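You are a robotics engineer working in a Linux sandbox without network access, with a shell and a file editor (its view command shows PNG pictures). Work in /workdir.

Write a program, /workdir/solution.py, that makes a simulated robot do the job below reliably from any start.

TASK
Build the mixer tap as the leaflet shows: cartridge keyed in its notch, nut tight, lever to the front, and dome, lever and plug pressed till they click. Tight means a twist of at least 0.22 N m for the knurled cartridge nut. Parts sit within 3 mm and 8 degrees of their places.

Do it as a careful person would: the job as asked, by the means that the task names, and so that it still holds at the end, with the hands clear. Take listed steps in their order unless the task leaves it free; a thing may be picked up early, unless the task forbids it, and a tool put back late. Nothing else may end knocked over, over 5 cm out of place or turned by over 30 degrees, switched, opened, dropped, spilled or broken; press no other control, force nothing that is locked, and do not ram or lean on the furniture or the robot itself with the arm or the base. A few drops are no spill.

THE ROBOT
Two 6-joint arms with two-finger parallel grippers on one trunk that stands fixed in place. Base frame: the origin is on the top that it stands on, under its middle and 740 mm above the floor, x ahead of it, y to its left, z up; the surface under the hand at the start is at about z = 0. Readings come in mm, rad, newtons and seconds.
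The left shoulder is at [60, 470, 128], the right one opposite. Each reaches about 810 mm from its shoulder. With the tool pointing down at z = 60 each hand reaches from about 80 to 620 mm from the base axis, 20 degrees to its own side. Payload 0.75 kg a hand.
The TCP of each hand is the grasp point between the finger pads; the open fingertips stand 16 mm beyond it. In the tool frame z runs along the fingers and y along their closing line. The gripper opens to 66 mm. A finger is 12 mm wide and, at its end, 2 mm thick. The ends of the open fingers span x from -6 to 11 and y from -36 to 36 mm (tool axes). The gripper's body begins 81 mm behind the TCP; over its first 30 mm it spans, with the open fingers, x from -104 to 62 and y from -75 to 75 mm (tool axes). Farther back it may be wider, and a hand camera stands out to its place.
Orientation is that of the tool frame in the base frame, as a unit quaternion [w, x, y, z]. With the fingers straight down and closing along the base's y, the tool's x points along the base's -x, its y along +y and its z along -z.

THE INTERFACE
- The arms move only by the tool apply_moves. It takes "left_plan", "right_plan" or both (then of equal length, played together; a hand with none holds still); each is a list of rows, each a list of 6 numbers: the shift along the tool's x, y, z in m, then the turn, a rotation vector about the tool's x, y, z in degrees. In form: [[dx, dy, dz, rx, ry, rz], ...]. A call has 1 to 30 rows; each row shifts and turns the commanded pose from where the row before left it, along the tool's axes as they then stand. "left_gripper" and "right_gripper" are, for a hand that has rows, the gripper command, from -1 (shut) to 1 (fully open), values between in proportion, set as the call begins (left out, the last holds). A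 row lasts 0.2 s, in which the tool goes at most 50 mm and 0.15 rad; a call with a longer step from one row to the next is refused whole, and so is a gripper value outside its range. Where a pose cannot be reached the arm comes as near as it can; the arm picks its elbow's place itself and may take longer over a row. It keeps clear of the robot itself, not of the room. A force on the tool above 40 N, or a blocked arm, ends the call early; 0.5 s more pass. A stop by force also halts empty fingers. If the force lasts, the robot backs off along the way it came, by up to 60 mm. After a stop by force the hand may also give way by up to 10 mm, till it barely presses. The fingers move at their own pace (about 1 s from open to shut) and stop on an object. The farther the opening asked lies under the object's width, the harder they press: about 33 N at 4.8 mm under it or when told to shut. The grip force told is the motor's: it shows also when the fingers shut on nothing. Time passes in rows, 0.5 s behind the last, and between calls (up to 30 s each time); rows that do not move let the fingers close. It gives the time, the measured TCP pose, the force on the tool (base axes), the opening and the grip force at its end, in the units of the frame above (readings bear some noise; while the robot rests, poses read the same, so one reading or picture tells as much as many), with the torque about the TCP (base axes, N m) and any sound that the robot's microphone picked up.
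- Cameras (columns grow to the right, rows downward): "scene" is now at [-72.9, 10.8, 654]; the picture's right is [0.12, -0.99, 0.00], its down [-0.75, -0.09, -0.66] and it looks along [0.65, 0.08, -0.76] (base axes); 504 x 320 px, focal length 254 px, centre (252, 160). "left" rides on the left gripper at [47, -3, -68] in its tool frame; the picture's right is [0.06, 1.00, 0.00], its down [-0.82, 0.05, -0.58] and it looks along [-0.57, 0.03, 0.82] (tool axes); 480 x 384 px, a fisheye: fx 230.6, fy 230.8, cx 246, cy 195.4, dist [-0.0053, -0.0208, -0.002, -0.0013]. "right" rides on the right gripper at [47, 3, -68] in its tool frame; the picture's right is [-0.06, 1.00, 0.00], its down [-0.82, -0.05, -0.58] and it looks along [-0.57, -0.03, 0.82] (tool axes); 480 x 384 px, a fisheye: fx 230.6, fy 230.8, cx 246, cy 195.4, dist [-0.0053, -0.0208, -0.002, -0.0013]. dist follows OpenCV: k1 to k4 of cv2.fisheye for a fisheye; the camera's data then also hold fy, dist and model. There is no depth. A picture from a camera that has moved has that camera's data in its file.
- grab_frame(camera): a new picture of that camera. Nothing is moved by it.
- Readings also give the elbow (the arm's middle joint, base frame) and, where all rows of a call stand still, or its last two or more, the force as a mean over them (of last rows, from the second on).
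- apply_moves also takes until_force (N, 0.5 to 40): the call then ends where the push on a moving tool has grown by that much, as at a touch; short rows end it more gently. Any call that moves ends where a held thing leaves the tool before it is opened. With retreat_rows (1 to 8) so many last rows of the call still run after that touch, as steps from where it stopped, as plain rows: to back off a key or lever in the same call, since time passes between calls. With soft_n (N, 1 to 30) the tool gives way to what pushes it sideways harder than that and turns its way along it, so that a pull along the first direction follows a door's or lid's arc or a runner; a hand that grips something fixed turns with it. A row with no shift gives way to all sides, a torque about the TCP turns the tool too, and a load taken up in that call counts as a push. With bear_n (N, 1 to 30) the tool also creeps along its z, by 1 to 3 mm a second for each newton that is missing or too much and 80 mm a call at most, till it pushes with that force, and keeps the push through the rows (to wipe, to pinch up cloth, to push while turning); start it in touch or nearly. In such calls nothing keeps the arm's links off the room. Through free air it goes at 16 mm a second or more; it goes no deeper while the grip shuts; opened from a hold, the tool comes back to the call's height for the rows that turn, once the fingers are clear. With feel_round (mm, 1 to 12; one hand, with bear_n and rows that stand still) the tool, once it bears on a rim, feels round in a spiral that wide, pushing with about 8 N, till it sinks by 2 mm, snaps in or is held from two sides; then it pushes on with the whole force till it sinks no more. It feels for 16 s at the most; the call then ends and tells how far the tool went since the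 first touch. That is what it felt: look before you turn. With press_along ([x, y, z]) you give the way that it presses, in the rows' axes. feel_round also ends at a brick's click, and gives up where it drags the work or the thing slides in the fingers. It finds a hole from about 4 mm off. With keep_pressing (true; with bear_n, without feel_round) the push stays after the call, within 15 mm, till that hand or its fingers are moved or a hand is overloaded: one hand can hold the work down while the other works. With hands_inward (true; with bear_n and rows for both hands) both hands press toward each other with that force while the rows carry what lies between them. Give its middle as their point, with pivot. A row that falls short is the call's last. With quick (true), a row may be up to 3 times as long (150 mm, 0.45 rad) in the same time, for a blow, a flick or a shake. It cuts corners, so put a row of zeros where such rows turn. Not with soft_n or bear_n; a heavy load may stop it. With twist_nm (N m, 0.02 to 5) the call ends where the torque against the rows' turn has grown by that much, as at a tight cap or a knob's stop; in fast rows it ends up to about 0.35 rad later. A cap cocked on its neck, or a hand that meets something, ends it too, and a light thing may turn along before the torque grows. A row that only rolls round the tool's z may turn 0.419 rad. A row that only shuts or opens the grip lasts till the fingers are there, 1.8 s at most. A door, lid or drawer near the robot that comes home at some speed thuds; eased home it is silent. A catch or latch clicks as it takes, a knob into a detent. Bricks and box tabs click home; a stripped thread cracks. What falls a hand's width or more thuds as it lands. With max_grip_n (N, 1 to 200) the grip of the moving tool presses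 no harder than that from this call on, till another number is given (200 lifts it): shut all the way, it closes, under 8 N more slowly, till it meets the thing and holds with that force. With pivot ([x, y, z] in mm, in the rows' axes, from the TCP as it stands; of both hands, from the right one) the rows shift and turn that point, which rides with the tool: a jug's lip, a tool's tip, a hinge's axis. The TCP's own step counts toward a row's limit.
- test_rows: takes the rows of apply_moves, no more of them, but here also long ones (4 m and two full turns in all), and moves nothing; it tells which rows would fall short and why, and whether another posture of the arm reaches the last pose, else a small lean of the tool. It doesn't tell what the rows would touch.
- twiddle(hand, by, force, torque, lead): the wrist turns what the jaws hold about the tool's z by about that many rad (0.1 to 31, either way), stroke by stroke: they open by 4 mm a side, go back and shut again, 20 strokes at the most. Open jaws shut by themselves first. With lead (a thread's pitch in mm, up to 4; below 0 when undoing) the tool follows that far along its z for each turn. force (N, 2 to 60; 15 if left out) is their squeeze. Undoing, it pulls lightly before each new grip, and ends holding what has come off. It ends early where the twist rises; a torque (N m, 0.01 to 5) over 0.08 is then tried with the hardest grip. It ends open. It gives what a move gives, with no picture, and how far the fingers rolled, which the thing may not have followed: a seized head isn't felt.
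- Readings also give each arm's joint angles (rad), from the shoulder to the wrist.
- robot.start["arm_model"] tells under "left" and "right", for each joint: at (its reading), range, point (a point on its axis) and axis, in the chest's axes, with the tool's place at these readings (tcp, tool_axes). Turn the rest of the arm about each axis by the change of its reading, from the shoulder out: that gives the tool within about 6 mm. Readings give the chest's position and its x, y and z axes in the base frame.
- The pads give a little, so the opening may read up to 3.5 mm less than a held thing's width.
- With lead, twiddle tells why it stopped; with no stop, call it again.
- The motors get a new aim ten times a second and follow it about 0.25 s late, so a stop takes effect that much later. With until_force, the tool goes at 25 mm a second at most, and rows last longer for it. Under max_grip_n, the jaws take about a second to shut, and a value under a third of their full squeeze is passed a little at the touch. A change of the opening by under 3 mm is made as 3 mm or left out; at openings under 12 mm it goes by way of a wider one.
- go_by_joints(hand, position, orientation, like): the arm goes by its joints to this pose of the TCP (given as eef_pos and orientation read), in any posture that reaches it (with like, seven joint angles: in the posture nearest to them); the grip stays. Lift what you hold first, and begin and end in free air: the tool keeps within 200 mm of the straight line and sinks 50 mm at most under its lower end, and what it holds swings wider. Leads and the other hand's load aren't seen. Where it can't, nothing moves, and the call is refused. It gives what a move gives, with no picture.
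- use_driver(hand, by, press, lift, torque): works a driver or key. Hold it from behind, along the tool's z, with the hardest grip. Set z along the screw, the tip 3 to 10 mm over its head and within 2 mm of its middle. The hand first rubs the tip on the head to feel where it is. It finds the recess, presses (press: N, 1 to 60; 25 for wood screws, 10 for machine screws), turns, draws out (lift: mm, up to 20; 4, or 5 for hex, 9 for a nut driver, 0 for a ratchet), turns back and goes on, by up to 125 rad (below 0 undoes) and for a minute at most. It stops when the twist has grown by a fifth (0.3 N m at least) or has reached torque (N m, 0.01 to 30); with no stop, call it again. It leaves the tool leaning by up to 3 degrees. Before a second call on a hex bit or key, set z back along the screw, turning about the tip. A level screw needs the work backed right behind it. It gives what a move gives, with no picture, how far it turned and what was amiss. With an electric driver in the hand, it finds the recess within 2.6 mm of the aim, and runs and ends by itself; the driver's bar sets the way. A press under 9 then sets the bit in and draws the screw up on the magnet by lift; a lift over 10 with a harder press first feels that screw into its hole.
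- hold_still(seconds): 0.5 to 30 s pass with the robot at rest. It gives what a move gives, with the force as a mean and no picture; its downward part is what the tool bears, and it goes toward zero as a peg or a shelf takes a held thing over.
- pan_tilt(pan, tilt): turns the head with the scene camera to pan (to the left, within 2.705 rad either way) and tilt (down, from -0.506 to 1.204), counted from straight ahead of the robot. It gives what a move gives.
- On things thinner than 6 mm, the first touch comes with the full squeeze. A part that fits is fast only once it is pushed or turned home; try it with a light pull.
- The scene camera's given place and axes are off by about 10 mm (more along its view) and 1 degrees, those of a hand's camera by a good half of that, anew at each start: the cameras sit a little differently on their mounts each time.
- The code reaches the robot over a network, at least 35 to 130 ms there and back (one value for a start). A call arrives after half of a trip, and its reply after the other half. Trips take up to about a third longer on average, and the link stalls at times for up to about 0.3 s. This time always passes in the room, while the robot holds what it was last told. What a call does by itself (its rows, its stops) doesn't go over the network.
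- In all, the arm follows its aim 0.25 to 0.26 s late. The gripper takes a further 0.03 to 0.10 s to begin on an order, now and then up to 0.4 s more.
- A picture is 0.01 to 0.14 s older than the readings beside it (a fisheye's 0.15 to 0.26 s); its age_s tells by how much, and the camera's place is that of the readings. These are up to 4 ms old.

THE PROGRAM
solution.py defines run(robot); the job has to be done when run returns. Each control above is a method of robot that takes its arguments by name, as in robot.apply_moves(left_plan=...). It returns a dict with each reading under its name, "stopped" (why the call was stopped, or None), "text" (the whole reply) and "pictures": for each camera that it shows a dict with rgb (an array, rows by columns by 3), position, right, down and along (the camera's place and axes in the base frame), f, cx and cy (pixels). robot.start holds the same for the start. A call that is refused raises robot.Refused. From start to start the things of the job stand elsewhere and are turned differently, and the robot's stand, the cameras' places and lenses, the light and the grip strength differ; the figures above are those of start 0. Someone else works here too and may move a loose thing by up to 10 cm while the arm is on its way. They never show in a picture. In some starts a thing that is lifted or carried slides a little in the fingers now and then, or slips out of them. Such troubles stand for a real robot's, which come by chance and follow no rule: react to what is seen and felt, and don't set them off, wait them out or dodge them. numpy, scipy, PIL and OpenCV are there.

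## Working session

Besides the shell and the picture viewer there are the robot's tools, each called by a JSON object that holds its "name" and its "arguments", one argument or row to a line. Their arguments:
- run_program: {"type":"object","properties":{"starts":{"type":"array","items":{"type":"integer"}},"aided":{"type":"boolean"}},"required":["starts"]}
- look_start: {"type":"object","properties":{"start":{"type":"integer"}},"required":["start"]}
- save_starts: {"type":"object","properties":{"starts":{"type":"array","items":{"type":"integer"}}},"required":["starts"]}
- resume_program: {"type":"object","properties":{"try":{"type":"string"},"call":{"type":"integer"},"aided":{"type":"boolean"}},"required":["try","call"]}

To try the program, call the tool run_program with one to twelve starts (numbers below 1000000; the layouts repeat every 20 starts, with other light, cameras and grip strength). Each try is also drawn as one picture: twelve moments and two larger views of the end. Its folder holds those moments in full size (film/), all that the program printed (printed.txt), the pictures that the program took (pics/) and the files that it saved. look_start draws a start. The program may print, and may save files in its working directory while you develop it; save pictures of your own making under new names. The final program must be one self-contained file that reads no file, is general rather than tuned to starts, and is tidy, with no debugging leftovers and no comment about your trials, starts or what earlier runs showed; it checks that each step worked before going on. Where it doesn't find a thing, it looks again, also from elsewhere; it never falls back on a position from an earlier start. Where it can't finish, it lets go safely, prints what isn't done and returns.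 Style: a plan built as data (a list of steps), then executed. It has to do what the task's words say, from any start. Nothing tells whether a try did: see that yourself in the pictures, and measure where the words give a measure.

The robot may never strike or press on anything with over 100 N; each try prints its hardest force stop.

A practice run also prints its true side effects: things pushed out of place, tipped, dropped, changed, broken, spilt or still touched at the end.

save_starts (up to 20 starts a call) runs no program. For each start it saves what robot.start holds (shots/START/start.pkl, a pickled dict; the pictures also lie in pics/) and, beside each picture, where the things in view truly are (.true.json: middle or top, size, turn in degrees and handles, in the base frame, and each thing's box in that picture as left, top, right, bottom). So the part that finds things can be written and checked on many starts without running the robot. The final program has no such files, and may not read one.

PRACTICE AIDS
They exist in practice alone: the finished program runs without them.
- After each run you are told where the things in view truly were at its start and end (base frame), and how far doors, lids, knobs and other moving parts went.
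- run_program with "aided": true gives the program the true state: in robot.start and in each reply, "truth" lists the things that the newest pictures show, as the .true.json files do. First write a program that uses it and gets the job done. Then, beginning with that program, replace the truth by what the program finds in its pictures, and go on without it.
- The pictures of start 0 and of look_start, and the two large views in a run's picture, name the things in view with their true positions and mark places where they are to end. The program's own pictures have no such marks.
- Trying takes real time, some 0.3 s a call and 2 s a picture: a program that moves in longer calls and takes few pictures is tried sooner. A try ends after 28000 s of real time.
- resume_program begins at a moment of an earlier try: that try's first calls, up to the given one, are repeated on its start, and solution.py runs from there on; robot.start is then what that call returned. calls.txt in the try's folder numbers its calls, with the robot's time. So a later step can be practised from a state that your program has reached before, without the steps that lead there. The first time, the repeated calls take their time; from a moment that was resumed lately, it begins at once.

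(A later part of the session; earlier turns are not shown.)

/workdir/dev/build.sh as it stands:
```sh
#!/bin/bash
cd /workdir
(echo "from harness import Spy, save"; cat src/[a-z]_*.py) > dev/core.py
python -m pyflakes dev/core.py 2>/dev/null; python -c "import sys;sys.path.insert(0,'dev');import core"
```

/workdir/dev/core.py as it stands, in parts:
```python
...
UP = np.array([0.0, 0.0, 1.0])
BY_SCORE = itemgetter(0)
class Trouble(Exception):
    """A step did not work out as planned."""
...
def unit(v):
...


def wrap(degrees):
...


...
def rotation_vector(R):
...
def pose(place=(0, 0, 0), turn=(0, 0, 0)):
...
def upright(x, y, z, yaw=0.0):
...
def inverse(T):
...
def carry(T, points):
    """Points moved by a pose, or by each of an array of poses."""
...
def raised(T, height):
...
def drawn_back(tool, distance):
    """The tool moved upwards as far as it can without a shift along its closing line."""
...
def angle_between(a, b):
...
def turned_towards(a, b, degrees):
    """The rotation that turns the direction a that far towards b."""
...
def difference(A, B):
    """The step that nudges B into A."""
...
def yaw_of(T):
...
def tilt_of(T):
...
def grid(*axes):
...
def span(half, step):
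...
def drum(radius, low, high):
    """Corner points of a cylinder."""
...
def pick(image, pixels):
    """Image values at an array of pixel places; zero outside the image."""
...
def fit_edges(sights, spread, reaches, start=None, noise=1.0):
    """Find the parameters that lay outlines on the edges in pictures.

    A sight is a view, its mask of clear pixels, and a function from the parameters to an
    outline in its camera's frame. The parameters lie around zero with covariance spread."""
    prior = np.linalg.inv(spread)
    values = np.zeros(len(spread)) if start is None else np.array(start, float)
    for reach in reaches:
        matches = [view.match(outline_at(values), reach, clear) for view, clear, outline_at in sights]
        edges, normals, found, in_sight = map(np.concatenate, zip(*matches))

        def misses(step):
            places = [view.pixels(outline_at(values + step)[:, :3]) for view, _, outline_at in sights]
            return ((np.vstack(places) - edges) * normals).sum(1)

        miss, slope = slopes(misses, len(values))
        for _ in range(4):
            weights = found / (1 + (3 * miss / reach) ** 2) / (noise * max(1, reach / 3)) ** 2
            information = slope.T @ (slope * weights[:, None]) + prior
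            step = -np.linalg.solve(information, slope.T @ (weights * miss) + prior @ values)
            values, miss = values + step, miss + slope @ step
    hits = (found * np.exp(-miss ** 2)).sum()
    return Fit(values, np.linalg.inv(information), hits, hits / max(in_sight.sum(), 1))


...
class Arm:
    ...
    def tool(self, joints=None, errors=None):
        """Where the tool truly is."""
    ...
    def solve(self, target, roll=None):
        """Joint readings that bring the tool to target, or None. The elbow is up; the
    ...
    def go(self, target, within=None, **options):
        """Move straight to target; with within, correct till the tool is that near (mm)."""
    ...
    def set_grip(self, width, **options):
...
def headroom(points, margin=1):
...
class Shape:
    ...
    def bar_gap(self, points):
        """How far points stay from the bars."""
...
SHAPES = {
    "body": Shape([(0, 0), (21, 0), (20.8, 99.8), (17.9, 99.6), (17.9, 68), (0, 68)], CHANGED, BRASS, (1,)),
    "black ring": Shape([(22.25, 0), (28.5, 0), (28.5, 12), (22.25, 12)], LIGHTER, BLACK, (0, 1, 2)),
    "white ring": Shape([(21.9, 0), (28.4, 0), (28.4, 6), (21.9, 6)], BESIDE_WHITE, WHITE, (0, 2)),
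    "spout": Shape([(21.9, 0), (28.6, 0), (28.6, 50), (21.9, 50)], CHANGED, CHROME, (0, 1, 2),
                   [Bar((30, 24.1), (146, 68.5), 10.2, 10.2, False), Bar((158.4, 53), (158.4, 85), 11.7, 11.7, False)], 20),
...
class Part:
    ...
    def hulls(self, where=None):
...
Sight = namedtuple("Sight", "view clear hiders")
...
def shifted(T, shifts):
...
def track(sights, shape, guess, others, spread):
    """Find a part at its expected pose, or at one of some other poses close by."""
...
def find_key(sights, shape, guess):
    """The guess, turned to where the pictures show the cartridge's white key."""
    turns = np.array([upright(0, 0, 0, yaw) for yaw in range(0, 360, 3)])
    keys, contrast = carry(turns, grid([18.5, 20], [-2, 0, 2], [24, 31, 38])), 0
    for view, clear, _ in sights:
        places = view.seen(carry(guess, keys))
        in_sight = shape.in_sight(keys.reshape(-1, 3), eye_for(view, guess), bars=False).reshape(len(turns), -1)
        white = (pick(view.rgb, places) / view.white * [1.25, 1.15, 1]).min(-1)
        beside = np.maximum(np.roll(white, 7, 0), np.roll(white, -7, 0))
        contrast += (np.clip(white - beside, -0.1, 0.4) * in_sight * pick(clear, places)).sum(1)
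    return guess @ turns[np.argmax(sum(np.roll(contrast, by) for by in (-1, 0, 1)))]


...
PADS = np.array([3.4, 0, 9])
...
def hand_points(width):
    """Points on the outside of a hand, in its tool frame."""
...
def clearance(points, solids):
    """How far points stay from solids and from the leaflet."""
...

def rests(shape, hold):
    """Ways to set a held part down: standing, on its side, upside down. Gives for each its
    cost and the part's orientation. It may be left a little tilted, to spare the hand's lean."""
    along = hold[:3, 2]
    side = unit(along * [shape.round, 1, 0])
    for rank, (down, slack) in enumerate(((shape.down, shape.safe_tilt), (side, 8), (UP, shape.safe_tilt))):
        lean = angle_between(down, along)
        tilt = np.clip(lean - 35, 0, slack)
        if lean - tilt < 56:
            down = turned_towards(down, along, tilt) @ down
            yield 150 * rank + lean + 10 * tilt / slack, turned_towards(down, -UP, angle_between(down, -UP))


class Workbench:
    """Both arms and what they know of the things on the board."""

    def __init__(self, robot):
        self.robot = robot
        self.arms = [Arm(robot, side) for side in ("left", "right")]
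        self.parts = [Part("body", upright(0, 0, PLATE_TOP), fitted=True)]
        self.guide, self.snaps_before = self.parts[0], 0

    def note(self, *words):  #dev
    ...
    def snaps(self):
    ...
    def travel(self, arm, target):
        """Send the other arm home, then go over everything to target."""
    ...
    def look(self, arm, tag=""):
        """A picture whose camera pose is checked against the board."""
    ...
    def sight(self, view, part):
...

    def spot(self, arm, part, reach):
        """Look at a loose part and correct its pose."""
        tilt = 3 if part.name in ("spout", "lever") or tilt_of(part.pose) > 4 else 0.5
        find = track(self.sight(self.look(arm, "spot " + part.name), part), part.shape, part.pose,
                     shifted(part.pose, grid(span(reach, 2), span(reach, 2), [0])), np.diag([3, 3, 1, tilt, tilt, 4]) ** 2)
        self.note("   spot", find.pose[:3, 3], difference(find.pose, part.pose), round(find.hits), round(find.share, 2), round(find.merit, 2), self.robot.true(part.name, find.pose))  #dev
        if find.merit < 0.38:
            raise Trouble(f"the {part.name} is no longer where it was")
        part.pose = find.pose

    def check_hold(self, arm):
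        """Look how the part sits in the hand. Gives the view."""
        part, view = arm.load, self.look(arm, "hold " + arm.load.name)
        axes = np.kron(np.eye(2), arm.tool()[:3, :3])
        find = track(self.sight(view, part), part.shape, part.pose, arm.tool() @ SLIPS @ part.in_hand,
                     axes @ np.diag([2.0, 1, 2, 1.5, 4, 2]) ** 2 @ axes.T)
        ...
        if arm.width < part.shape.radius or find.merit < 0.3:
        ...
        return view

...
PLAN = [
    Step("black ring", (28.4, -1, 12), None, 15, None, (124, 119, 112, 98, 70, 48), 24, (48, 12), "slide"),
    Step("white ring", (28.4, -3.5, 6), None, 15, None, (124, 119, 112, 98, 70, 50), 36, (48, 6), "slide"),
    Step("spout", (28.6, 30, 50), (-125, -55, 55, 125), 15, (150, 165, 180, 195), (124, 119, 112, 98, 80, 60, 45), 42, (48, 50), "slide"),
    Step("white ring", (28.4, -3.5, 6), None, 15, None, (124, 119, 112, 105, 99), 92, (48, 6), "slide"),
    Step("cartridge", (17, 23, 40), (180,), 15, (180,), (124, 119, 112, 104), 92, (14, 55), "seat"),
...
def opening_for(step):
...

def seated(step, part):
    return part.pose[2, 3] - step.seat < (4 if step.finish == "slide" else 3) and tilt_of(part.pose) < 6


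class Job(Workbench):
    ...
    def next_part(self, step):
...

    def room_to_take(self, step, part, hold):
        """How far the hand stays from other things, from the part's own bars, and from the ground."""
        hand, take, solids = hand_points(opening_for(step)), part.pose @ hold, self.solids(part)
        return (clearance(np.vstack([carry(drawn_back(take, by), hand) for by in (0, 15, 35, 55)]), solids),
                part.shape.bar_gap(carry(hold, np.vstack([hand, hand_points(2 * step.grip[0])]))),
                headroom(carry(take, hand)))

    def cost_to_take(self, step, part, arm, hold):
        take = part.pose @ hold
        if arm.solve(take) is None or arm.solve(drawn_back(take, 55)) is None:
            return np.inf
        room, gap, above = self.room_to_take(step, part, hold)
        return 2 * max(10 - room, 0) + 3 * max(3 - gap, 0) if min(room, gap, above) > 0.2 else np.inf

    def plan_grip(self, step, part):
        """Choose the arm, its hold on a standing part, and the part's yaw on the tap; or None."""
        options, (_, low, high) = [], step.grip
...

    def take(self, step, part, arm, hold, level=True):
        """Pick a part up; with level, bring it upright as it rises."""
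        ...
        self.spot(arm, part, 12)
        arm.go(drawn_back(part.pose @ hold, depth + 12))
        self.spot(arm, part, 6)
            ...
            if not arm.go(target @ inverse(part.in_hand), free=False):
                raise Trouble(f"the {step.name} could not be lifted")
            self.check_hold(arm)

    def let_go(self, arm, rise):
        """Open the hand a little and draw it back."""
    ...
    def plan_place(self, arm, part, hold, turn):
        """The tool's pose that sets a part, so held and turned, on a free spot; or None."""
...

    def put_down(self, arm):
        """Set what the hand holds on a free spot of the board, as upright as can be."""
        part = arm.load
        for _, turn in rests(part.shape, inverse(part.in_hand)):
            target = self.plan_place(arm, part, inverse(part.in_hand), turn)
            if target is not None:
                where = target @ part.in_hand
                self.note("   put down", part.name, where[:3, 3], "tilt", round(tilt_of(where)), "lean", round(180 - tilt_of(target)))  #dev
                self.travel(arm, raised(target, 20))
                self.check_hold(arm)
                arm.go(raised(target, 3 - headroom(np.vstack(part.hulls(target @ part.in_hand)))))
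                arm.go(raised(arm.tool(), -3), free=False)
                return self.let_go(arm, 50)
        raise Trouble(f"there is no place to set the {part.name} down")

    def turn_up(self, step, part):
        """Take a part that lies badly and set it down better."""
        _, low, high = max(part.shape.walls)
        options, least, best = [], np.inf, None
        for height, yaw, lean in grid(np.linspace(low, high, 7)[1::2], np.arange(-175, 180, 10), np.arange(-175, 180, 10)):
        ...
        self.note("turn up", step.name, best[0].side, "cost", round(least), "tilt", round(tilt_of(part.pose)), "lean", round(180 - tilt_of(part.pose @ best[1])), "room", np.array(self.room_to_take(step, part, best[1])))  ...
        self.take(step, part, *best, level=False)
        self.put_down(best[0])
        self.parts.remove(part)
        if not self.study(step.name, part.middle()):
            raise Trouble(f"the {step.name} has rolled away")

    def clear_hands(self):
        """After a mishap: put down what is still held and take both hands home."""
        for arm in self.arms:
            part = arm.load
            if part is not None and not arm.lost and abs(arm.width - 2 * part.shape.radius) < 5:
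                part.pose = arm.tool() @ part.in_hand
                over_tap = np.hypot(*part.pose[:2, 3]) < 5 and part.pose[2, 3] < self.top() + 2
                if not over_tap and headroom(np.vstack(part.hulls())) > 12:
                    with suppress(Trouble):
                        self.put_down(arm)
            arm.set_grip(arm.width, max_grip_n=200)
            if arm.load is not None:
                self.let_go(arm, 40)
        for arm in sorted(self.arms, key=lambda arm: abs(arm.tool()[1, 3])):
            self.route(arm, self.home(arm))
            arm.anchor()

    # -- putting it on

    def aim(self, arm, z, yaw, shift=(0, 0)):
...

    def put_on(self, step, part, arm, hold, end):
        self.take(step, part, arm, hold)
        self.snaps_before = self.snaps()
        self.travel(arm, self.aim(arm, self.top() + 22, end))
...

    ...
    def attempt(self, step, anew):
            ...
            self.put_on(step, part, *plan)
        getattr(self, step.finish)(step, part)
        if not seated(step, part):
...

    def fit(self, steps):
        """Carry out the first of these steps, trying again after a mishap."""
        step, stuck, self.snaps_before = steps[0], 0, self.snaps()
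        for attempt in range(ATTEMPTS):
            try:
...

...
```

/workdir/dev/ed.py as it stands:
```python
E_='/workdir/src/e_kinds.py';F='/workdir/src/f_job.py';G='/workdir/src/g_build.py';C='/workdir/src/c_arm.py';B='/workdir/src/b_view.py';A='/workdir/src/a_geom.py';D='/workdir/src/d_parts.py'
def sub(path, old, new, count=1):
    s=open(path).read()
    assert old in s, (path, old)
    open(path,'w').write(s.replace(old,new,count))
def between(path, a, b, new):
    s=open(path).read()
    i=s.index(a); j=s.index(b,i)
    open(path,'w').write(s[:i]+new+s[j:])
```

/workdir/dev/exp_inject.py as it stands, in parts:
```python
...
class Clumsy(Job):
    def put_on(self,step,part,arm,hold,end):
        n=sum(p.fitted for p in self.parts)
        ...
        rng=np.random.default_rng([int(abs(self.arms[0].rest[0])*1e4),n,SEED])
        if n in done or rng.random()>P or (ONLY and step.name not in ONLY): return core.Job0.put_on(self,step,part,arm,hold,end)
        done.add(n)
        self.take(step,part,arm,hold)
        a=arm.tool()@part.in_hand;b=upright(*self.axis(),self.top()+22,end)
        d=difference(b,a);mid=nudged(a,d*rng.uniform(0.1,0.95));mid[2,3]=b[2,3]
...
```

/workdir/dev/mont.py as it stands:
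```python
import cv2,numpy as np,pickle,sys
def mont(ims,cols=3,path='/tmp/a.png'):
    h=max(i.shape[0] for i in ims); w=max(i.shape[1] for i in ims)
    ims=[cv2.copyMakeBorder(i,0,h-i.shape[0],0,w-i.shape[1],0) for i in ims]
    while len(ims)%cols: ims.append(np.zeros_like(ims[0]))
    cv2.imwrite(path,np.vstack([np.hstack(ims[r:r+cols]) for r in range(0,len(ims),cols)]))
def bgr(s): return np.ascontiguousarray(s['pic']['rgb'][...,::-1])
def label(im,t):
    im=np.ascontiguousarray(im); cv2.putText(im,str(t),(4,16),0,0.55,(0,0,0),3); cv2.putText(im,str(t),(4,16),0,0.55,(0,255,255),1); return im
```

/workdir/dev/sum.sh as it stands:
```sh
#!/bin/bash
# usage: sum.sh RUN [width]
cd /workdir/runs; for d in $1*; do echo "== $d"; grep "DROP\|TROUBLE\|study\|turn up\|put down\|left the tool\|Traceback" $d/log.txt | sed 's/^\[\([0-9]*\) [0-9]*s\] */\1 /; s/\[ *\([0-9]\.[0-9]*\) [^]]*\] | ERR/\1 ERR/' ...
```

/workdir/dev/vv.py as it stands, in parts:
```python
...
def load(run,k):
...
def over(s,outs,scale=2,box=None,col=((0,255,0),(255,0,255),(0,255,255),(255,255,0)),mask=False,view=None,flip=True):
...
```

```bash
cd /workdir; bash dev/sum.sh 037 170 40
```

```text
== 037_start0
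115 DROP spout [123.83 90.32 146.1 ]
116 TROUBLE spout dropped on purpose
195 study spout 3 [-4.89 95.65 41.36] tilt 90 0.6 ERR [0. 0.3 0.7] tilt 90 dyaw -0
195 turn up spout left cost 131 tilt 90 lean 40 room [0.99 3.08 0.99]
215 put down spout [155.63 200.98 28.73] tilt 25 lean 35
229 study spout 3 [140.41 204.58 47.09] tilt 25 0.7 ERR [-0.4 -0.3 -0.1] tilt 25 dyaw -0
326 DROP cartridge [ -3.76 -16.44 145.19]
327 TROUBLE cartridge dropped on purpose
372 study cartridge 3 [ -3.5 -17.5 158.96] tilt 0 0.63 ERR [-0.5 0.3 -0. ] tilt 0 dyaw 0
== 037_start1
148 DROP spout [ 41.57 30.1 147.12]
149 TROUBLE spout dropped on purpose
194 study spout 3 [-12.57 14.15 118.26] tilt 119 0.23 ERR [ 60.6 -59.3 139.6] tilt 98 dyaw -154
236 study spout 3 [-51.95 23.91 76.32] tilt 115 0.25 ERR [ 23. -25.8 47.7] tilt 98 dyaw -132
243 study spout 3 [-10.76 177.36 46.38] tilt 98 0.57 ERR [ 1. 0.4 -1. ] tilt 98 dyaw -0
243 turn up spout left cost 124 tilt 98 lean 49 room [ 4.64 3.46 11.96]
262 put down spout [150.91 250.79 31.56] tilt 26 lean 35
275 study spout 3 [145.86 246.19 44.2 ] tilt 20 0.67 ERR [ 0.6 -0. -0.8] tilt 20 dyaw 0
380 DROP cartridge [-10.95 -47.69 145.32]
381 TROUBLE cartridge dropped on purpose
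426 study cartridge 3 [ 2.03 -3.46 90.28] tilt 172 0.21 ERR [-33.8 108.3 62. ] tilt 90 dyaw 105
466 study cartridge 3 [ 35.65 -107.99 28.93] tilt 89 0.57 ERR [0.7 1.5 2.9] tilt 90 dyaw -93
466 turn up cartridge right cost 193 tilt 89 lean 6 room [0.83 8.87 8.38]
484 put down cartridge [ 3.5 -128.24 29. ] tilt 90 lean 5
500 study cartridge 3 [ -27.61 -120.71 28.73] tilt 90 0.54 ERR [ 0.3 -0.9 2.7] tilt 90 dyaw 92
500 turn up cartridge left cost 95 tilt 90 lean 55 room [ 6.74 12.57 6.71]
517 put down cartridge [ -30. -120. 11.7] tilt 0 lean 33
535 study cartridge 3 [ -28.71 -119.9 47.01] tilt 0 0.58 ERR [0.5 0.1 0. ] tilt 0 dyaw -1
== 037_start12
150 DROP spout [108.4 79.17 146.6 ]
151 TROUBLE spout dropped on purpose
229 study spout 3 [ 68.92 101.45 41.56] tilt 90 0.63 ERR [ 0. -0.3 0.2] tilt 90 dyaw -0
229 turn up spout left cost 126 tilt 90 lean 34 room [12.2 2.47 6.62]
249 put down spout [ 69.83 138.27 52.28] tilt 38 lean 43
263 study spout 3 [ 40.54 150.65 43.87] tilt 97 0.66 ERR [0.3 0. 0.5] tilt 96 dyaw -0
263 turn up spout left cost 116 tilt 97 lean 49 room [10.13 3.46 7.26]
281 >> apply_moves {} stopped in row 3 (left hand): the held thing left the tool; the commanded pose is now the measured one | stopped in row 3 (left hand): the held thin
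281 TROUBLE spout the spout has slipped out of the hand
360 study spout 3 [ 24.79 167.9 46.73] tilt 106 0.63 ERR [ 0.5 -0.5 0.3] tilt 105 dyaw 0
360 turn up spout left cost 129 tilt 106 lean 54 room [15.04 1.16 19.49]
380 put down spout [ 92.17 136.63 40.84] tilt 33 lean 35
394 study spout 3 [ 90.66 151.1 46.57] tilt 25 0.69 ERR [-0.6 0.1 0.3] tilt 25 dyaw 0
477 DROP cartridge [-13.58 -56.64 145.98]
478 TROUBLE cartridge dropped on purpose
525 study cartridge 3 [ 2.49 -2.96 89.97] tilt 173 0.19 ERR [ 45.3 126.8 62. ] tilt 90 dyaw 134
563 study cartridge 3 [ -39.34 -129.53 29.19] tilt 90 0.61 ERR [0. 0.1 0.3] tilt 90 dyaw -90
563 turn up cartridge right cost 131 tilt 90 lean 26 room [6.44 1.82 3.68]
581 put down cartridge [ 4.33 -123.38 28.92] tilt 90 lean 24
598 study cartridge 3 [ -30.27 -121.71 28.88] tilt 90 0.64 ERR [-0.1 0.2 0.5] tilt 90 dyaw -91
598 turn up cartridge left cost 180 tilt 90 lean 8 room [7.78 1.51 5.75]
617 put down cartridge [154.36 236.88 28.93] tilt 90 lean 5
632 study cartridge 3 [119.71 245.55 29.56] tilt 90 0.62 ERR [-0.5 -3.4 1.4] tilt 90 dyaw 89
632 turn up cartridge left cost 169 tilt 90 lean 5 room [22.57 1.51 9.53]
647 put down cartridge [151.24 225.36 28.94] tilt 90 lean 3
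662 study cartridge 3 [118.39 239.34 29.59] tilt 90 0.57 ERR [-1.8 -1.1 3.5] tilt 90 dyaw 88
662 turn up cartridge left cost 103 tilt 90 lean 26 room [10.65 12.2 3.27]
678 put down cartridge [143.55 235.4 15.59] tilt 13 lean 52
695 study cartridge 3 [143.6 232.67 47.66] tilt 1 0.58 ERR [-0.8 -1.5 0.7] tilt 0 dyaw -39
695 TROUBLE cartridge the cartridge does not come to stand
740 study cartridge 3 [143.66 232.72 47.65] tilt 1 0.59 ERR [-0.8 -1.6 0.7] tilt 0 dyaw -42
858 TROUBLE cartridge the cartridge does not go on
905 study cartridge 3 [ -1.3 -1.83 150.49] tilt 1 0.66 ERR [-0.8 -0.1 0.4] tilt 2 dyaw -0
== 037_start4
119 DROP spout [ 80.87 59.53 145.72]
120 TROUBLE spout dropped on purpose
198 study spout 3 [100.04 74.65 44.37] tilt 83 0.62 ERR [-0.9 0.3 0.7] tilt 83 dyaw 0
198 turn up spout left cost 122 tilt 83 lean 31 room [ 8.23 1.16 11.53]
199 TROUBLE spout a pose is out of reach
276 study spout 3 [99.99 74.54 44.41] tilt 83 0.62 ERR [-0.9 0.3 0.8] tilt 83 dyaw 0
276 turn up spout left cost 122 tilt 83 lean 31 room [ 8.43 1.16 11.54]
277 TROUBLE spout a pose is out of reach
354 study spout 3 [100.21 74.47 44.07] tilt 83 0.62 ERR [-0.6 0.2 0.5] tilt 83 dyaw 0
354 turn up spout left cost 122 tilt 83 lean 31 room [ 8.51 1.16 11.18]
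355 TROUBLE spout a pose is out of reach
Stopped: the spout could not be fitted. Not done: spout, white ring, cartridge, nut, dome, lever, plug, pointing the spout
```

```bash
cd /workdir; cat dev/vv.py; grep -n "" runs/037_start12/log.txt | sed -n '/^[0-9]*:\[678 /,/TROUBLE cartridge the cartridge does not go on/p' | grep -v route | cut -c1-210 | awk 'NR<=8 || NR>28' | head -60
```

```text
from core import *
from mont import *
import glob,os
np.set_printoptions(precision=2,suppress=True,linewidth=200)
def rundir(run): return f'/workdir/runs/{run}' if os.path.isdir(f'/workdir/runs/{run}') else glob.glob(f'/workdir/runs/{run}*')[0]
def unpack(s):
    if 'small' in s:
        v=s['view']=View(s['pic']);m=s['small'];v.camera,v.white,v.registered=m['camera'],m['white'],m['registered']
        v.clear=np.unpackbits(m['clear']).reshape(v.clear.shape).astype(np.float32)
    return s
def load(run,k):
    d=rundir(run)
    return unpack(pickle.load(open(f'{d}/v{k:03d}.pkl','rb')))
def loadall(run):
    d=rundir(run)
    return {int(f[-7:-4]):unpack(pickle.load(open(f,'rb'))) for f in sorted(glob.glob(d+'/v*.pkl'))}
def img(s): return np.ascontiguousarray(s['pic']['rgb'][...,::-1])
def samp(s,P):
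    u=s['view'].seen(P).astype(np.float32); return cv2.remap(img(s),u[...,0],u[...,1],cv2.INTER_CUBIC)
def plane(s,o,e,f,s0,s1,z0,z1,sc=6):
    a,z=np.meshgrid(np.arange(s0,s1,1/sc),np.arange(z1,z0,-1/sc))
    im=samp(s,np.array(o)+a[...,None]*np.array(e)+z[...,None]*np.array(f))
    for zz in range(int(np.ceil(z0/5))*5,int(z1),5):
        y=int((z1-zz)*sc);cv2.line(im,(0,y),(8 if zz%10 else 16,y),(0,255,0));cv2.line(im,(im.shape[1]-8,y),(im.shape[1],y),(0,255,0))
        if zz%10==0:cv2.putText(im,str(zz),(0,y-2),0,.4,(0,0,255))
    for ss in range(int(np.ceil(s0/5))*5,int(s1),5):
        x=int((ss-s0)*sc);cv2.line(im,(x,0),(x,6 if ss%10 else 12),(0,255,0))
        if ss%10==0:cv2.putText(im,str(ss),(x-8,24),0,.35,(0,0,255))
    return im
def side(s,xy,z0,z1,r,sc=6):
    p=s['view'].camera[:3,3];d=unit(np.array([xy[0]-p[0],xy[1]-p[1],0]))
    return plane(s,[*xy,0],[d[1],-d[0],0],UP,-r,r,z0,z1,sc)
def top(s,xy,z,r,sc=6,ry=None): return plane(s,[*xy,z],[0,-1,0],[1,0,0],-(ry or r),ry or r,-r,r,sc)
def over(s,outs,scale=2,box=None,col=((0,255,0),(255,0,255),(0,255,255),(255,255,0)),mask=False,view=None,flip=True):
    v=view or s['view'];im=img(s)
    if mask is not False:
        m=v.clear if mask is True else mask
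        im=im.copy();im[...,0]=np.where(m>0,im[...,0],im[...,0]//2+100)
    im=cv2.resize(im,None,fx=scale,fy=scale,interpolation=cv2.INTER_CUBIC)
    for o,c in zip(outs,col*9):
        for u in (v.seen(o[:,:3])+.5)*scale-.5:
            if np.abs(u).max()<5000: cv2.circle(im,tuple((u*16).astype(int)),14,c,-1,cv2.LINE_AA,4)
    if box is not None:
        if len(box)==2: u=v.seen(np.array(box[0],float)).astype(int);box=[u[0]-box[1],u[1]-box[1],u[0]+box[1],u[1]+box[1]]
        im=im[max(0,box[1])*scale:max(1,box[3])*scale,max(0,box[0])*scale:max(1,box[2])*scale]
    return np.ascontiguousarray(im[::-1,::-1]) if flip else im
def outl(s,name,T): return placed(T,SHAPES[name].outline(carry(inverse(T),s['view'].camera[:3,3])))
626:[678 1050s] look 217 hold cartridge (42, 0.83) [-0.05 -0.07 -0.03  0.    0.01 -0.03]
627:[678 1050s]    hold 32.5 [-0.69 -0.49  0.54  0.18 -0.39 -0.68] 50 0.62 0.59 tilt 90.9 | ERR [-0.9 -1.7  3.5] tilt 90 dyaw 87
628:[678 1050s]    put down cartridge [143.55 235.4   15.59] tilt 13 lean 52
630:[682 1062s] look 218 hold cartridge (22, 0.85) [ 0.1   0.1   0.14  0.04 -0.01  0.03]
631:[682 1062s]    hold 32.5 [-0.33 -0.08  0.52  1.31 -0.52  0.43] 54 0.66 0.63 tilt 12.6 | ERR [-3.  -0.4  1.9] tilt 12 dyaw -154
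633:[690 1076s] look 219 survey (102, 0.7) [-0.09  0.13 -0.12 -0.02 -0.04  0.05]
635:[692 1079s] look 220 survey (34, 0.62) [-0.1  -0.09 -0.04 -0.01  0.04 -0.07]
637:[695 1084s] look 221 survey (44, 0.79) [ 0.02 -0.02  0.02  0.    0.    0.02]
675:[740 1160s]    study cartridge 3 [143.66 232.72  47.65] tilt 1 [  0.59   0.7    0.13 178.56   0.13 178.56   0.13 178.6    0.13 178.68] | ERR [-0.8 -1.6  0.7] tilt 0 dyaw -42
676:[740 1160s] CHECKPOINT found2_5 call 740
677:[740 1160s] plan cartridge left cost 15 room [33.36 13.23 24.01] side 175 end 180 hand yaw 135 lean 15
679:[744 1168s] look 235 spot cartridge (55, 0.83) [ 0.01  0.06  0.1   0.02 -0.05 -0.01]
680:[744 1168s]    spot [143.05 232.92  12.5 ] [-1.03  0.18 -0.65  0.03  0.58 -0.02] 87 0.59 0.58 | ERR [-1.5 -1.4  0. ] tilt 0 dyaw -43
681:[746 1170s] look 236 spot cartridge (33, 0.81) [-0.02 -0.1  -0.05 -0.03 -0.01  0.01]
682:[746 1170s]    spot [142.7  232.91  12.12] [-0.35 -0.01 -0.38 -0.12 -0.03 -0.07] 74 0.5 0.49 | ERR [-1.9 -1.4 -0.4] tilt 0 dyaw -43
683:[749 1172s] look 237 spot cartridge (26, 0.88) [ 0.05 -0.03 -0.   -0.01 -0.   -0.  ]
684:[749 1172s]    spot [142.34 232.94  12.02] [-0.36  0.03 -0.1  -0.11  0.01 -0.03] 63 0.43 0.42 | ERR [-2.2 -1.3 -0.5] tilt 0 dyaw -43
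685:[749 1172s]    at [-0.49 -0.21  0.23 -0.14 -0.19 -0.02]
686:[750 1174s]    shut 33.1 28.9 [ 0.06 -0.76  1.07 -0.33 -0.14 -0.33]
687:[751 1174s] look 238 hold cartridge (16, 0.81) [-0.02 -0.05 -0.04 -0.01  0.   -0.01]
688:[751 1174s]    hold 33.1 [ 0.06  0.08 -0.17  0.01  0.62 -0.  ] 55 0.44 0.43 tilt 0.8 | ERR [-2.5 -1.2 -0.4] tilt 0 dyaw -43
689:[753 1175s] look 239 hold cartridge (12, 0.69) [-0.07 -0.04 -0.03 -0.01  0.01 -0.  ]
690:[753 1175s]    hold 33.1 [ 0.05 -0.06 -0.64  0.01 -0.21  0.  ] 54 0.43 0.42 tilt 1.1 | ERR [-1.5 -1.1  0.2] tilt 2 dyaw -43
691:[755 1176s] look 240 hold cartridge (19, 0.85) [-0.04  0.01 -0.    0.01 -0.01  0.  ]
692:[755 1176s]    hold 33.1 [-0.02 -0.02 -0.25  0.01 -0.11  0.  ] 55 0.43 0.42 tilt 0.8 | ERR [-1.5 -1.6  0.7] tilt 1 dyaw -43
694:[757 1182s] look 241 hold cartridge (113, 0.92) [ 0.29  0.09  0.15 -0.03 -0.08  0.02]
695:[757 1182s]    hold 33.1 [ 0.08 -0.27  0.71  0.37  0.36 -0.19] 63 0.49 0.48 tilt 0.6 | ERR [ 0.2  0.8 -0.6] tilt 1 dyaw -43
696:[757 1182s]    axis body [-0.52 -0.36 24.37] 39 0.55
697:[760 1185s] look 242 hold cartridge (104, 0.92) [-0.04 -0.03  0.08 -0.03  0.01 -0.01]
698:[760 1185s]    hold 33.1 [ 0.03  0.09 -0.17 -0.08 -0.08  0.04] 68 0.53 0.52 tilt 0.2 | ERR [-0.   0.5 -0.4] tilt 1 dyaw -42
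699:[760 1185s]    axis body [ 0.09 -0.35 24.92] 27 0.44
700:[763 1188s]     over [  1.13   0.4  127.21] tilt 0.3 yaw -179.7 F [ 3.2 -7.5  1. ] w 33.1
701:[764 1189s]     down 119 [ -0.13  -0.28 119.9 ] tilt 0.4 yaw -179.9 F [ 2.8 -6.4  4.1] w 33.1
702:[765 1190s]     down 112 [  0.58  -0.31 118.75] tilt 0.5 yaw 179.9 F [-1.   0.2  9.9] w 33.1
703:[766 1191s]     down 112 [  0.7   -0.25 115.28] tilt 0.7 yaw 179.8 F [-0.1 -1.8 11.3] w 33.1
704:[767 1192s]     down 112 [  0.75  -0.33 115.3 ] tilt 0.5 yaw 179.9 F [-2.6  7.4  6.2] w 33.1
705:[770 1194s] look 243 hold cartridge (95, 0.9) [ 0.06 -0.09 -0.06  0.02 -0.01 -0.02]
706:[770 1194s]    hold 33.1 [ 0.06 -0.02 -0.84 -0.09 -0.45  0.05] 61 0.48 0.47 tilt 0.5 | ERR [-0.5  0.7  0.3] tilt 1 dyaw -43
707:[770 1194s]    axis body [ 0.17 -0.35 25.31] 29 0.49
708:[774 1198s]     over [  0.21   0.08 119.87] tilt 0.2 yaw -179.9 F [-1.   0.7  7.3] w 33.1
709:[775 1199s]     down 112 [  0.24   0.46 116.12] tilt 0.3 yaw 179.8 F [-1.4  2.4 16. ] w 33.1
710:[776 1200s]     down 112 [  0.3    0.29 116.02] tilt 0.4 yaw 179.9 F [-2.7  2.5 17.4] w 33.1
711:[779 1202s] look 244 hold cartridge (97, 0.92) [-0.07 -0.11  0.03  0.01  0.02 -0.  ]
712:[779 1202s]    hold 33.1 [-0.33  0.43  0.74 -0.35  0.01  0.18] 51 0.44 0.43 tilt 1.0 | ERR [ 0.2  0.5 -0.8] tilt 1 dyaw -43
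713:[779 1202s]    axis body [-0.68 -0.12 25.18] 29 0.49
714:[784 1208s]     over [  1.16   0.02 118.2 ] tilt 0.1 yaw -180.0 F [  0.2   0.  -10.1] w 33.1
715:[785 1208s]     down 112 [  1.54  -0.09 118.25] tilt 1.2 yaw -180.0 F [ 0.9 -4.8  2.7] w 33.1
716:[788 1211s] look 245 hold cartridge (102, 0.92) [ 0.03 -0.08 -0.05  0.   -0.01  0.  ]
717:[788 1211s]    hold 33.1 [ 0.23 -0.35  0.15  0.33  0.42 -0.17] 65 0.51 0.49 tilt 1.1 | ERR [-0.2  1.2 -1. ] tilt 1 dyaw -43
718:[788 1211s]    axis body [-1.23 -0.08 25.17] 31 0.5
719:[790 1213s]     over [  0.93   1.05 121.87] tilt 0.2 yaw -180.0 F [-1.2  7.4 -1.8] w 33.1
720:[791 1214s]     down 119 [  0.87   0.52 120.33] tilt 0.1 yaw -179.7 F [0.3 1.1 7.1] w 33.1
721:[792 1215s]     down 112 [  1.29  -0.24 117.35] tilt 0.4 yaw 180.0 F [ 1.  -1.7 10.4] w 33.1
722:[793 1216s]     down 112 [  1.3   -0.21 115.02] tilt 0.6 yaw -179.9 F [ 2.2 -2.  13.6] w 33.1
723:[794 1217s]     down 112 [  1.13  -0.25 113.79] tilt 0.5 yaw 179.7 F [ 1.5 -5.3 14.6] w 33.1
724:[795 1217s] look 246 hold cartridge (89, 0.9) [ 0.03 -0.05  0.01  0.   -0.01 -0.01]
725:[795 1217s]    hold 33.1 [-0.69  0.7   0.42 -0.6  -0.63  0.3 ] 57 0.5 0.48 tilt 0.9 | ERR [ 0.3  1.2 -0.9] tilt 1 dyaw -42
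726:[796 1218s]     down 104 [  2.15   0.13 109.85] tilt 0.6 yaw 179.8 F [ 1.1 -2.9 15.5] w 33.1
727:[797 1219s]     down 104 [  1.83   0.7  106.93] tilt 0.6 yaw -179.9 F [ 3.9 -3.4 19.3] w 33.1
728:[798 1220s]     down 104 [  1.83   0.7  106.93] tilt 0.6 yaw -179.9 F [ 4.7 -3.3 14.1] w 33.1
```

```bash
cd /workdir/dev; cat mont.py; cat > /tmp/t.py <<'E'
import sys; sys.path.insert(0,'/workdir/dev')
from vv import *
ims=[]
for k in (219,220,221,235,236,242):
    s=load('037_start12',k)
    T=[p for n,p in s['parts'] if n=='cartridge']
    c=[143.6,232.7,47] if k<240 else carry(T[0],[0,0,35])
    ims.append(cv2.resize(over(s,[],3,(c,70)),(420,420)))
mont(ims,3)
E
python /tmp/t.py
```

```text
import cv2,numpy as np,pickle,sys
def mont(ims,cols=3,path='/tmp/a.png'):
    h=max(i.shape[0] for i in ims); w=max(i.shape[1] for i in ims)
    ims=[cv2.copyMakeBorder(i,0,h-i.shape[0],0,w-i.shape[1],0) for i in ims]
    while len(ims)%cols: ims.append(np.zeros_like(ims[0]))
    cv2.imwrite(path,np.vstack([np.hstack(ims[r:r+cols]) for r in range(0,len(ims),cols)]))
def bgr(s): return np.ascontiguousarray(s['pic']['rgb'][...,::-1])
def label(im,t):
    im=np.ascontiguousarray(im); cv2.putText(im,str(t),(4,16),0,0.55,(0,0,0),3); cv2.putText(im,str(t),(4,16),0,0.55,(0,255,255),1); return im
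```

View /tmp/a.png

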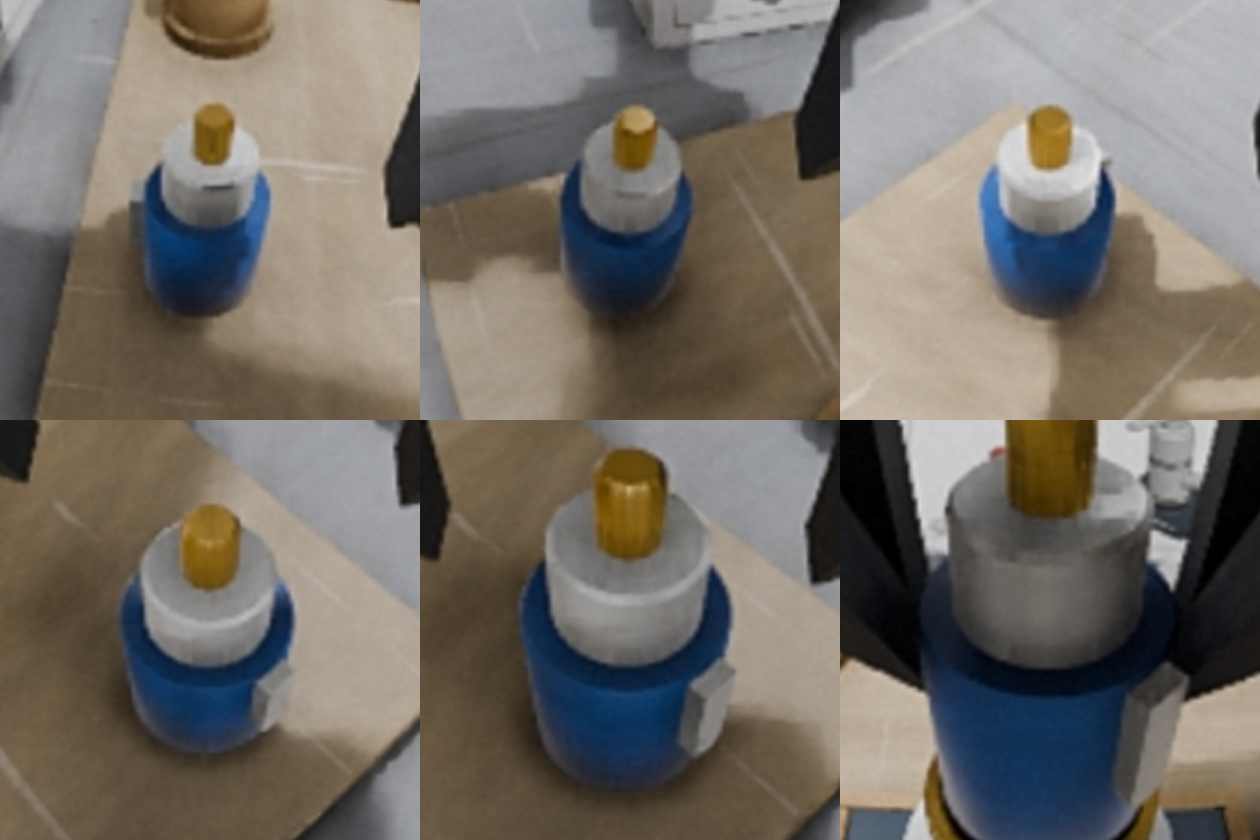

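```bash
cd /workdir; cp -r src old/src6; cat > /tmp/e.py <<'E'
import sys; sys.path.insert(0,'/workdir/dev')
from ed import *
between(F,'def rests(shape, hold):','class Workbench:','''def rests(shape, hold):
    """Ways to set a held part down: standing, on its side, upside down. Gives for each its
    cost and the part's orientation. It may be left a little tilted, to spare the hand's lean."""
    along, ways = hold[:3, 2], []
    side = unit(along * [shape.round, 1, 0])
    for rank, (down, slack) in enumerate(((shape.down, shape.safe_tilt), (side, 8), (UP, shape.safe_tilt))):
        lean = angle_between(down, along)
        for tilt in np.linspace(0, slack, 4):
            if lean - tilt < 62 and (tilt == 0 or lean - tilt > 25):
                tilted = turned_towards(down, along, tilt) @ down
                ways.append((150 * rank + lean - tilt + 35 * (tilt / slack) ** 2,
                             turned_towards(tilted, -UP, angle_between(tilted, -UP))))
    return sorted(ways, key=BY_SCORE)


''')
sub(F,'''        self.guide, self.snaps_before = self.parts[0], 0
''','''        self.guide, self.snaps_before, self.failed_holds = self.parts[0], 0, []
''')
between(F,'    def spot(self, arm, part, reach):','    def check_hold','''    def spot(self, arm, part, reach):
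        """Look at a loose part and correct its pose. Gives the sight."""
        sights = self.sight(self.look(arm, "spot " + part.name), part)
        tilt = 3 if not part.shape.round or tilt_of(part.pose) > 4 else 0.5
        find = track(sights, part.shape, part.pose, shifted(part.pose, grid(span(reach, 2), span(reach, 2), [0])),
                     np.diag([3, 3, 1, tilt, tilt, 4]) ** 2)
        self.note("   spot", find.pose[:3, 3], difference(find.pose, part.pose), round(find.hits), round(find.share, 2), round(find.merit, 2), self.robot.true(part.name, find.pose))  #dev
        if find.merit < 0.38:
            raise Trouble(f"the {part.name} is no longer where it was")
        part.pose = find.pose
        return sights

''')
sub(E_,'''        contrast += (np.clip(white - beside, -0.1, 0.4) * in_sight * pick(clear, places)).sum(1)''',
'''        contrast += (np.clip(white - beside - 0.05, -0.1, 0.4) * in_sight * pick(clear, places)).sum(1)''')
sub(E_,'''"""The guess, turned to where the pictures show the cartridge's white key."""''','''"""The guess, turned to where the pictures show the cartridge's white key, or else hide it."""''')
sub(G,'''def seated(step, part):''','''def stand_off(step, part, hold):
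    """How far the hand must draw back from a hold till its fingertips are clear of the part."""
    take = part.pose @ hold
    wall = carry(part.pose, drum(step.grip[0], 0, step.grip[2]))
    return ((wall - carry(take, [PADS[0], 0, 16])) @ (drawn_back(take, 1) - take)[:3, 3]).max()


def seated(step, part):''')
between(G,'    def room_to_take(','    def plan_grip','''    def room_to_take(self, step, part, hold):
        """How far the hand stays from other things, from the part's own bars, and from the ground."""
        hand, take, solids = hand_points(opening_for(step)), part.pose @ hold, self.solids(part)
        gap = part.shape.bar_gap(carry(hold, np.vstack([hand, hand_points(2 * step.grip[0])])))
        return (clearance(np.vstack([carry(drawn_back(take, by), hand) for by in (0, 15, 35, 55)]), solids),
                max(gap, 1) if part.shape.round and tilt_of(part.pose) > 48 else gap, headroom(carry(take, hand)))

    def cost_to_take(self, step, part, arm, hold):
        take = part.pose @ hold
        if any(arm.solve(drawn_back(take, by)) is None for by in (0, max(stand_off(step, part, hold) + 20, 60))):
            return np.inf
        room, gap, above = self.room_to_take(step, part, hold)
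        failures = sum(np.linalg.norm(difference(take, failed)) < 28 for failed in self.failed_holds)
        return 2 * max(10 - room, 0) + 3 * max(3 - gap, 0) + 15 * failures if min(room, gap, above) > 0.2 else np.inf

''')
between(G,'    def take(self, step, part, arm, hold, level=True):','        arm.go(drawn_back(part.pose @ hold, depth + 12))','''    def approach(self, step, part, arm, hold):
        """Bring the open hand over a part and look at it. Gives the sight."""
        stops = [drawn_back(part.pose @ hold, stand_off(step, part, hold) + extra) for extra in (40, 30, 20)]
        arm.set_grip(opening_for(step))
        self.travel(arm, next((stop for stop in stops if arm.solve(stop) is not None), stops[-1]))
        return self.spot(arm, part, 12)

    def take(self, step, part, arm, hold, level=True):
        """Pick up the part under the hand; with level, bring it upright as it rises."""
        depth = stand_off(step, part, hold)
        self.failed_holds.append(part.pose @ hold)
''')
sub(G,'''                raise Trouble(f"the {step.name} could not be lifted")
            self.check_hold(arm)
''','''                raise Trouble(f"the {step.name} could not be lifted")
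            self.check_hold(arm)
        self.failed_holds.pop()
''')
between(G,'    def put_down(self, arm):','    def turn_up','''    def put_down(self, arm):
        """Set what the hand holds on a free spot of the board, as upright as can be."""
        part = arm.load
        for _ in range(3):
            hold = inverse(part.in_hand)
            targets = (self.plan_place(arm, part, hold, turn) for _, turn in rests(part.shape, hold))
            target = next((target for target in targets if target is not None), None)
            if target is None:
                raise Trouble(f"there is no place to set the {part.name} down")
            self.note("   put down", part.name, (target @ part.in_hand)[:3, 3], "tilt", round(tilt_of(target @ part.in_hand)), "lean", round(180 - tilt_of(target)))  #dev
            self.travel(arm, raised(target, 20))
            self.check_hold(arm)
            if np.linalg.norm(rotation_vector((hold @ part.in_hand)[:3, :3])) < 5:
                break
        arm.go(raised(target, 3 - headroom(np.vstack(part.hulls(target @ part.in_hand)))))
        arm.go(raised(arm.tool(), -3), free=False)
        self.let_go(arm, 50)

''')
sub(G,'''        self.take(step, part, *best, level=False)
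''','''        self.approach(step, part, *best)
        self.take(step, part, *best, level=False)
''')
sub(G,'''        """Take a part that lies badly and set it down better."""''','''        """Take a part that lies badly and set it down better. Gives it as it is then found."""''')
sub(G,'''            raise Trouble(f"the {step.name} has rolled away")
''','''            raise Trouble(f"the {step.name} has rolled away")
        return self.parts[-1]

    def fetch(self, step, part):
        """Get a part into a hand, upright. Gives the part, the arm, and the part's yaw on the tap."""
        sights = []
        for _ in range(6):
            plan = self.plan_grip(step, part)
            if plan is None:
                part, sights = self.turn_up(step, part), []
                continue
            (arm, hold, end), yaw = plan, yaw_of(part.pose)
            sights += self.approach(step, part, arm, hold)
            if step.name == "cartridge":
                part.pose = find_key(sights, part.shape, part.pose)
                self.note("   key", round(wrap(yaw_of(part.pose) - yaw)), self.robot.true(part.name, part.pose))  #dev
            if abs(wrap(yaw_of(part.pose) - yaw)) < 15:
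                self.take(step, part, arm, hold)
                return part, arm, end
        raise Trouble(f"the {step.name} does not come to stand")
''')
sub(G,'''    def put_on(self, step, part, arm, hold, end):
        self.take(step, part, arm, hold)
''','''    def put_on(self, step, part, arm, end):
''')
between(G,'''            for _ in range(4):
                plan = self.plan_grip(step, part)''','''        getattr(self, step.finish)''','''            part, arm, end = self.fetch(step, part)
            self.put_on(step, part, arm, end)
''')
sub(G,'''        step, stuck, self.snaps_before = steps[0], 0, self.snaps()
''','''        step, stuck, self.snaps_before, self.failed_holds = steps[0], 0, self.snaps(), []
''')
p='/workdir/dev/exp_inject.py'
sub(p,'def put_on(self,step,part,arm,hold,end):','def put_on(self,step,part,arm,end):')
sub(p,'core.Job0.put_on(self,step,part,arm,hold,end)','core.Job0.put_on(self,step,part,arm,end)')
sub(p,'        self.take(step,part,arm,hold)\n','')
E
python /tmp/e.py && bash dev/build.sh; cat > /tmp/t.py <<'E'
import sys; sys.path.insert(0,'/workdir/dev')
from vv import *
import exp_inject, time
import core
class R:
    def log(s,*a): print(*a)
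    def true(s,*a): return ''
def job(path):
    j,n,y0=pickle.load(open('/workdir/runs/'+path,'rb'));j.robot=R();j.failed_holds=[];return j
# key
T=upright(143.6,232.7,12.5,0)
for ks in ((219,220,221),(235,),(236,)):
    ss=[Sight(s['view'],s['view'].clear,[]) for s in (load('037_start12',k) for k in ks)]
    print(ks,yaw_of(find_key(ss,SHAPES['cartridge'],T)))
class Stop(Exception): pass
def ap(self,*a): raise Stop
core.Job0.approach=ap
for path,i in (('037_start4/ck_found1_7.pkl',2),('037_start12/ck_found1_7.pkl',2),('037_start12/ck_found2_7.pkl',2),('037_start12/ck_found1_5.pkl',4),('037_start1/ck_found1_5.pkl',4),('037_start0/ck_found1_7.pkl',2)):
    j=job(path);t=time.time()
    try: j.turn_up(PLAN[i],j.next_part(PLAN[i]))
    except Stop: pass
    print(path,round(time.time()-t,1))
E
python /tmp/t.py
```

```text
(219, 220, 221) -32.99999999999999
(235,) 174.0
(236,) -90.00000000000001
turn up spout left cost 128 tilt 83 lean 10 room [15.34  0.28 18.77]
037_start4/ck_found1_7.pkl 2.3
turn up spout left cost 116 tilt 90 lean 34 room [12.2   2.47  6.62]
037_start12/ck_found1_7.pkl 2.6
turn up spout left cost 116 tilt 106 lean 49 room [ 9.99  3.17 13.33]
037_start12/ck_found2_7.pkl 3.7
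turn up cartridge right cost 103 tilt 90 lean 26 room [11.65  1.    3.55]
037_start12/ck_found1_5.pkl 1.2
turn up cartridge right cost 193 tilt 89 lean 6 room [0.83 8.87 8.38]
037_start1/ck_found1_5.pkl 3.0
turn up spout left cost 121 tilt 90 lean 40 room [0.99 3.08 0.99]
037_start0/ck_found1_7.pkl 2.3
```

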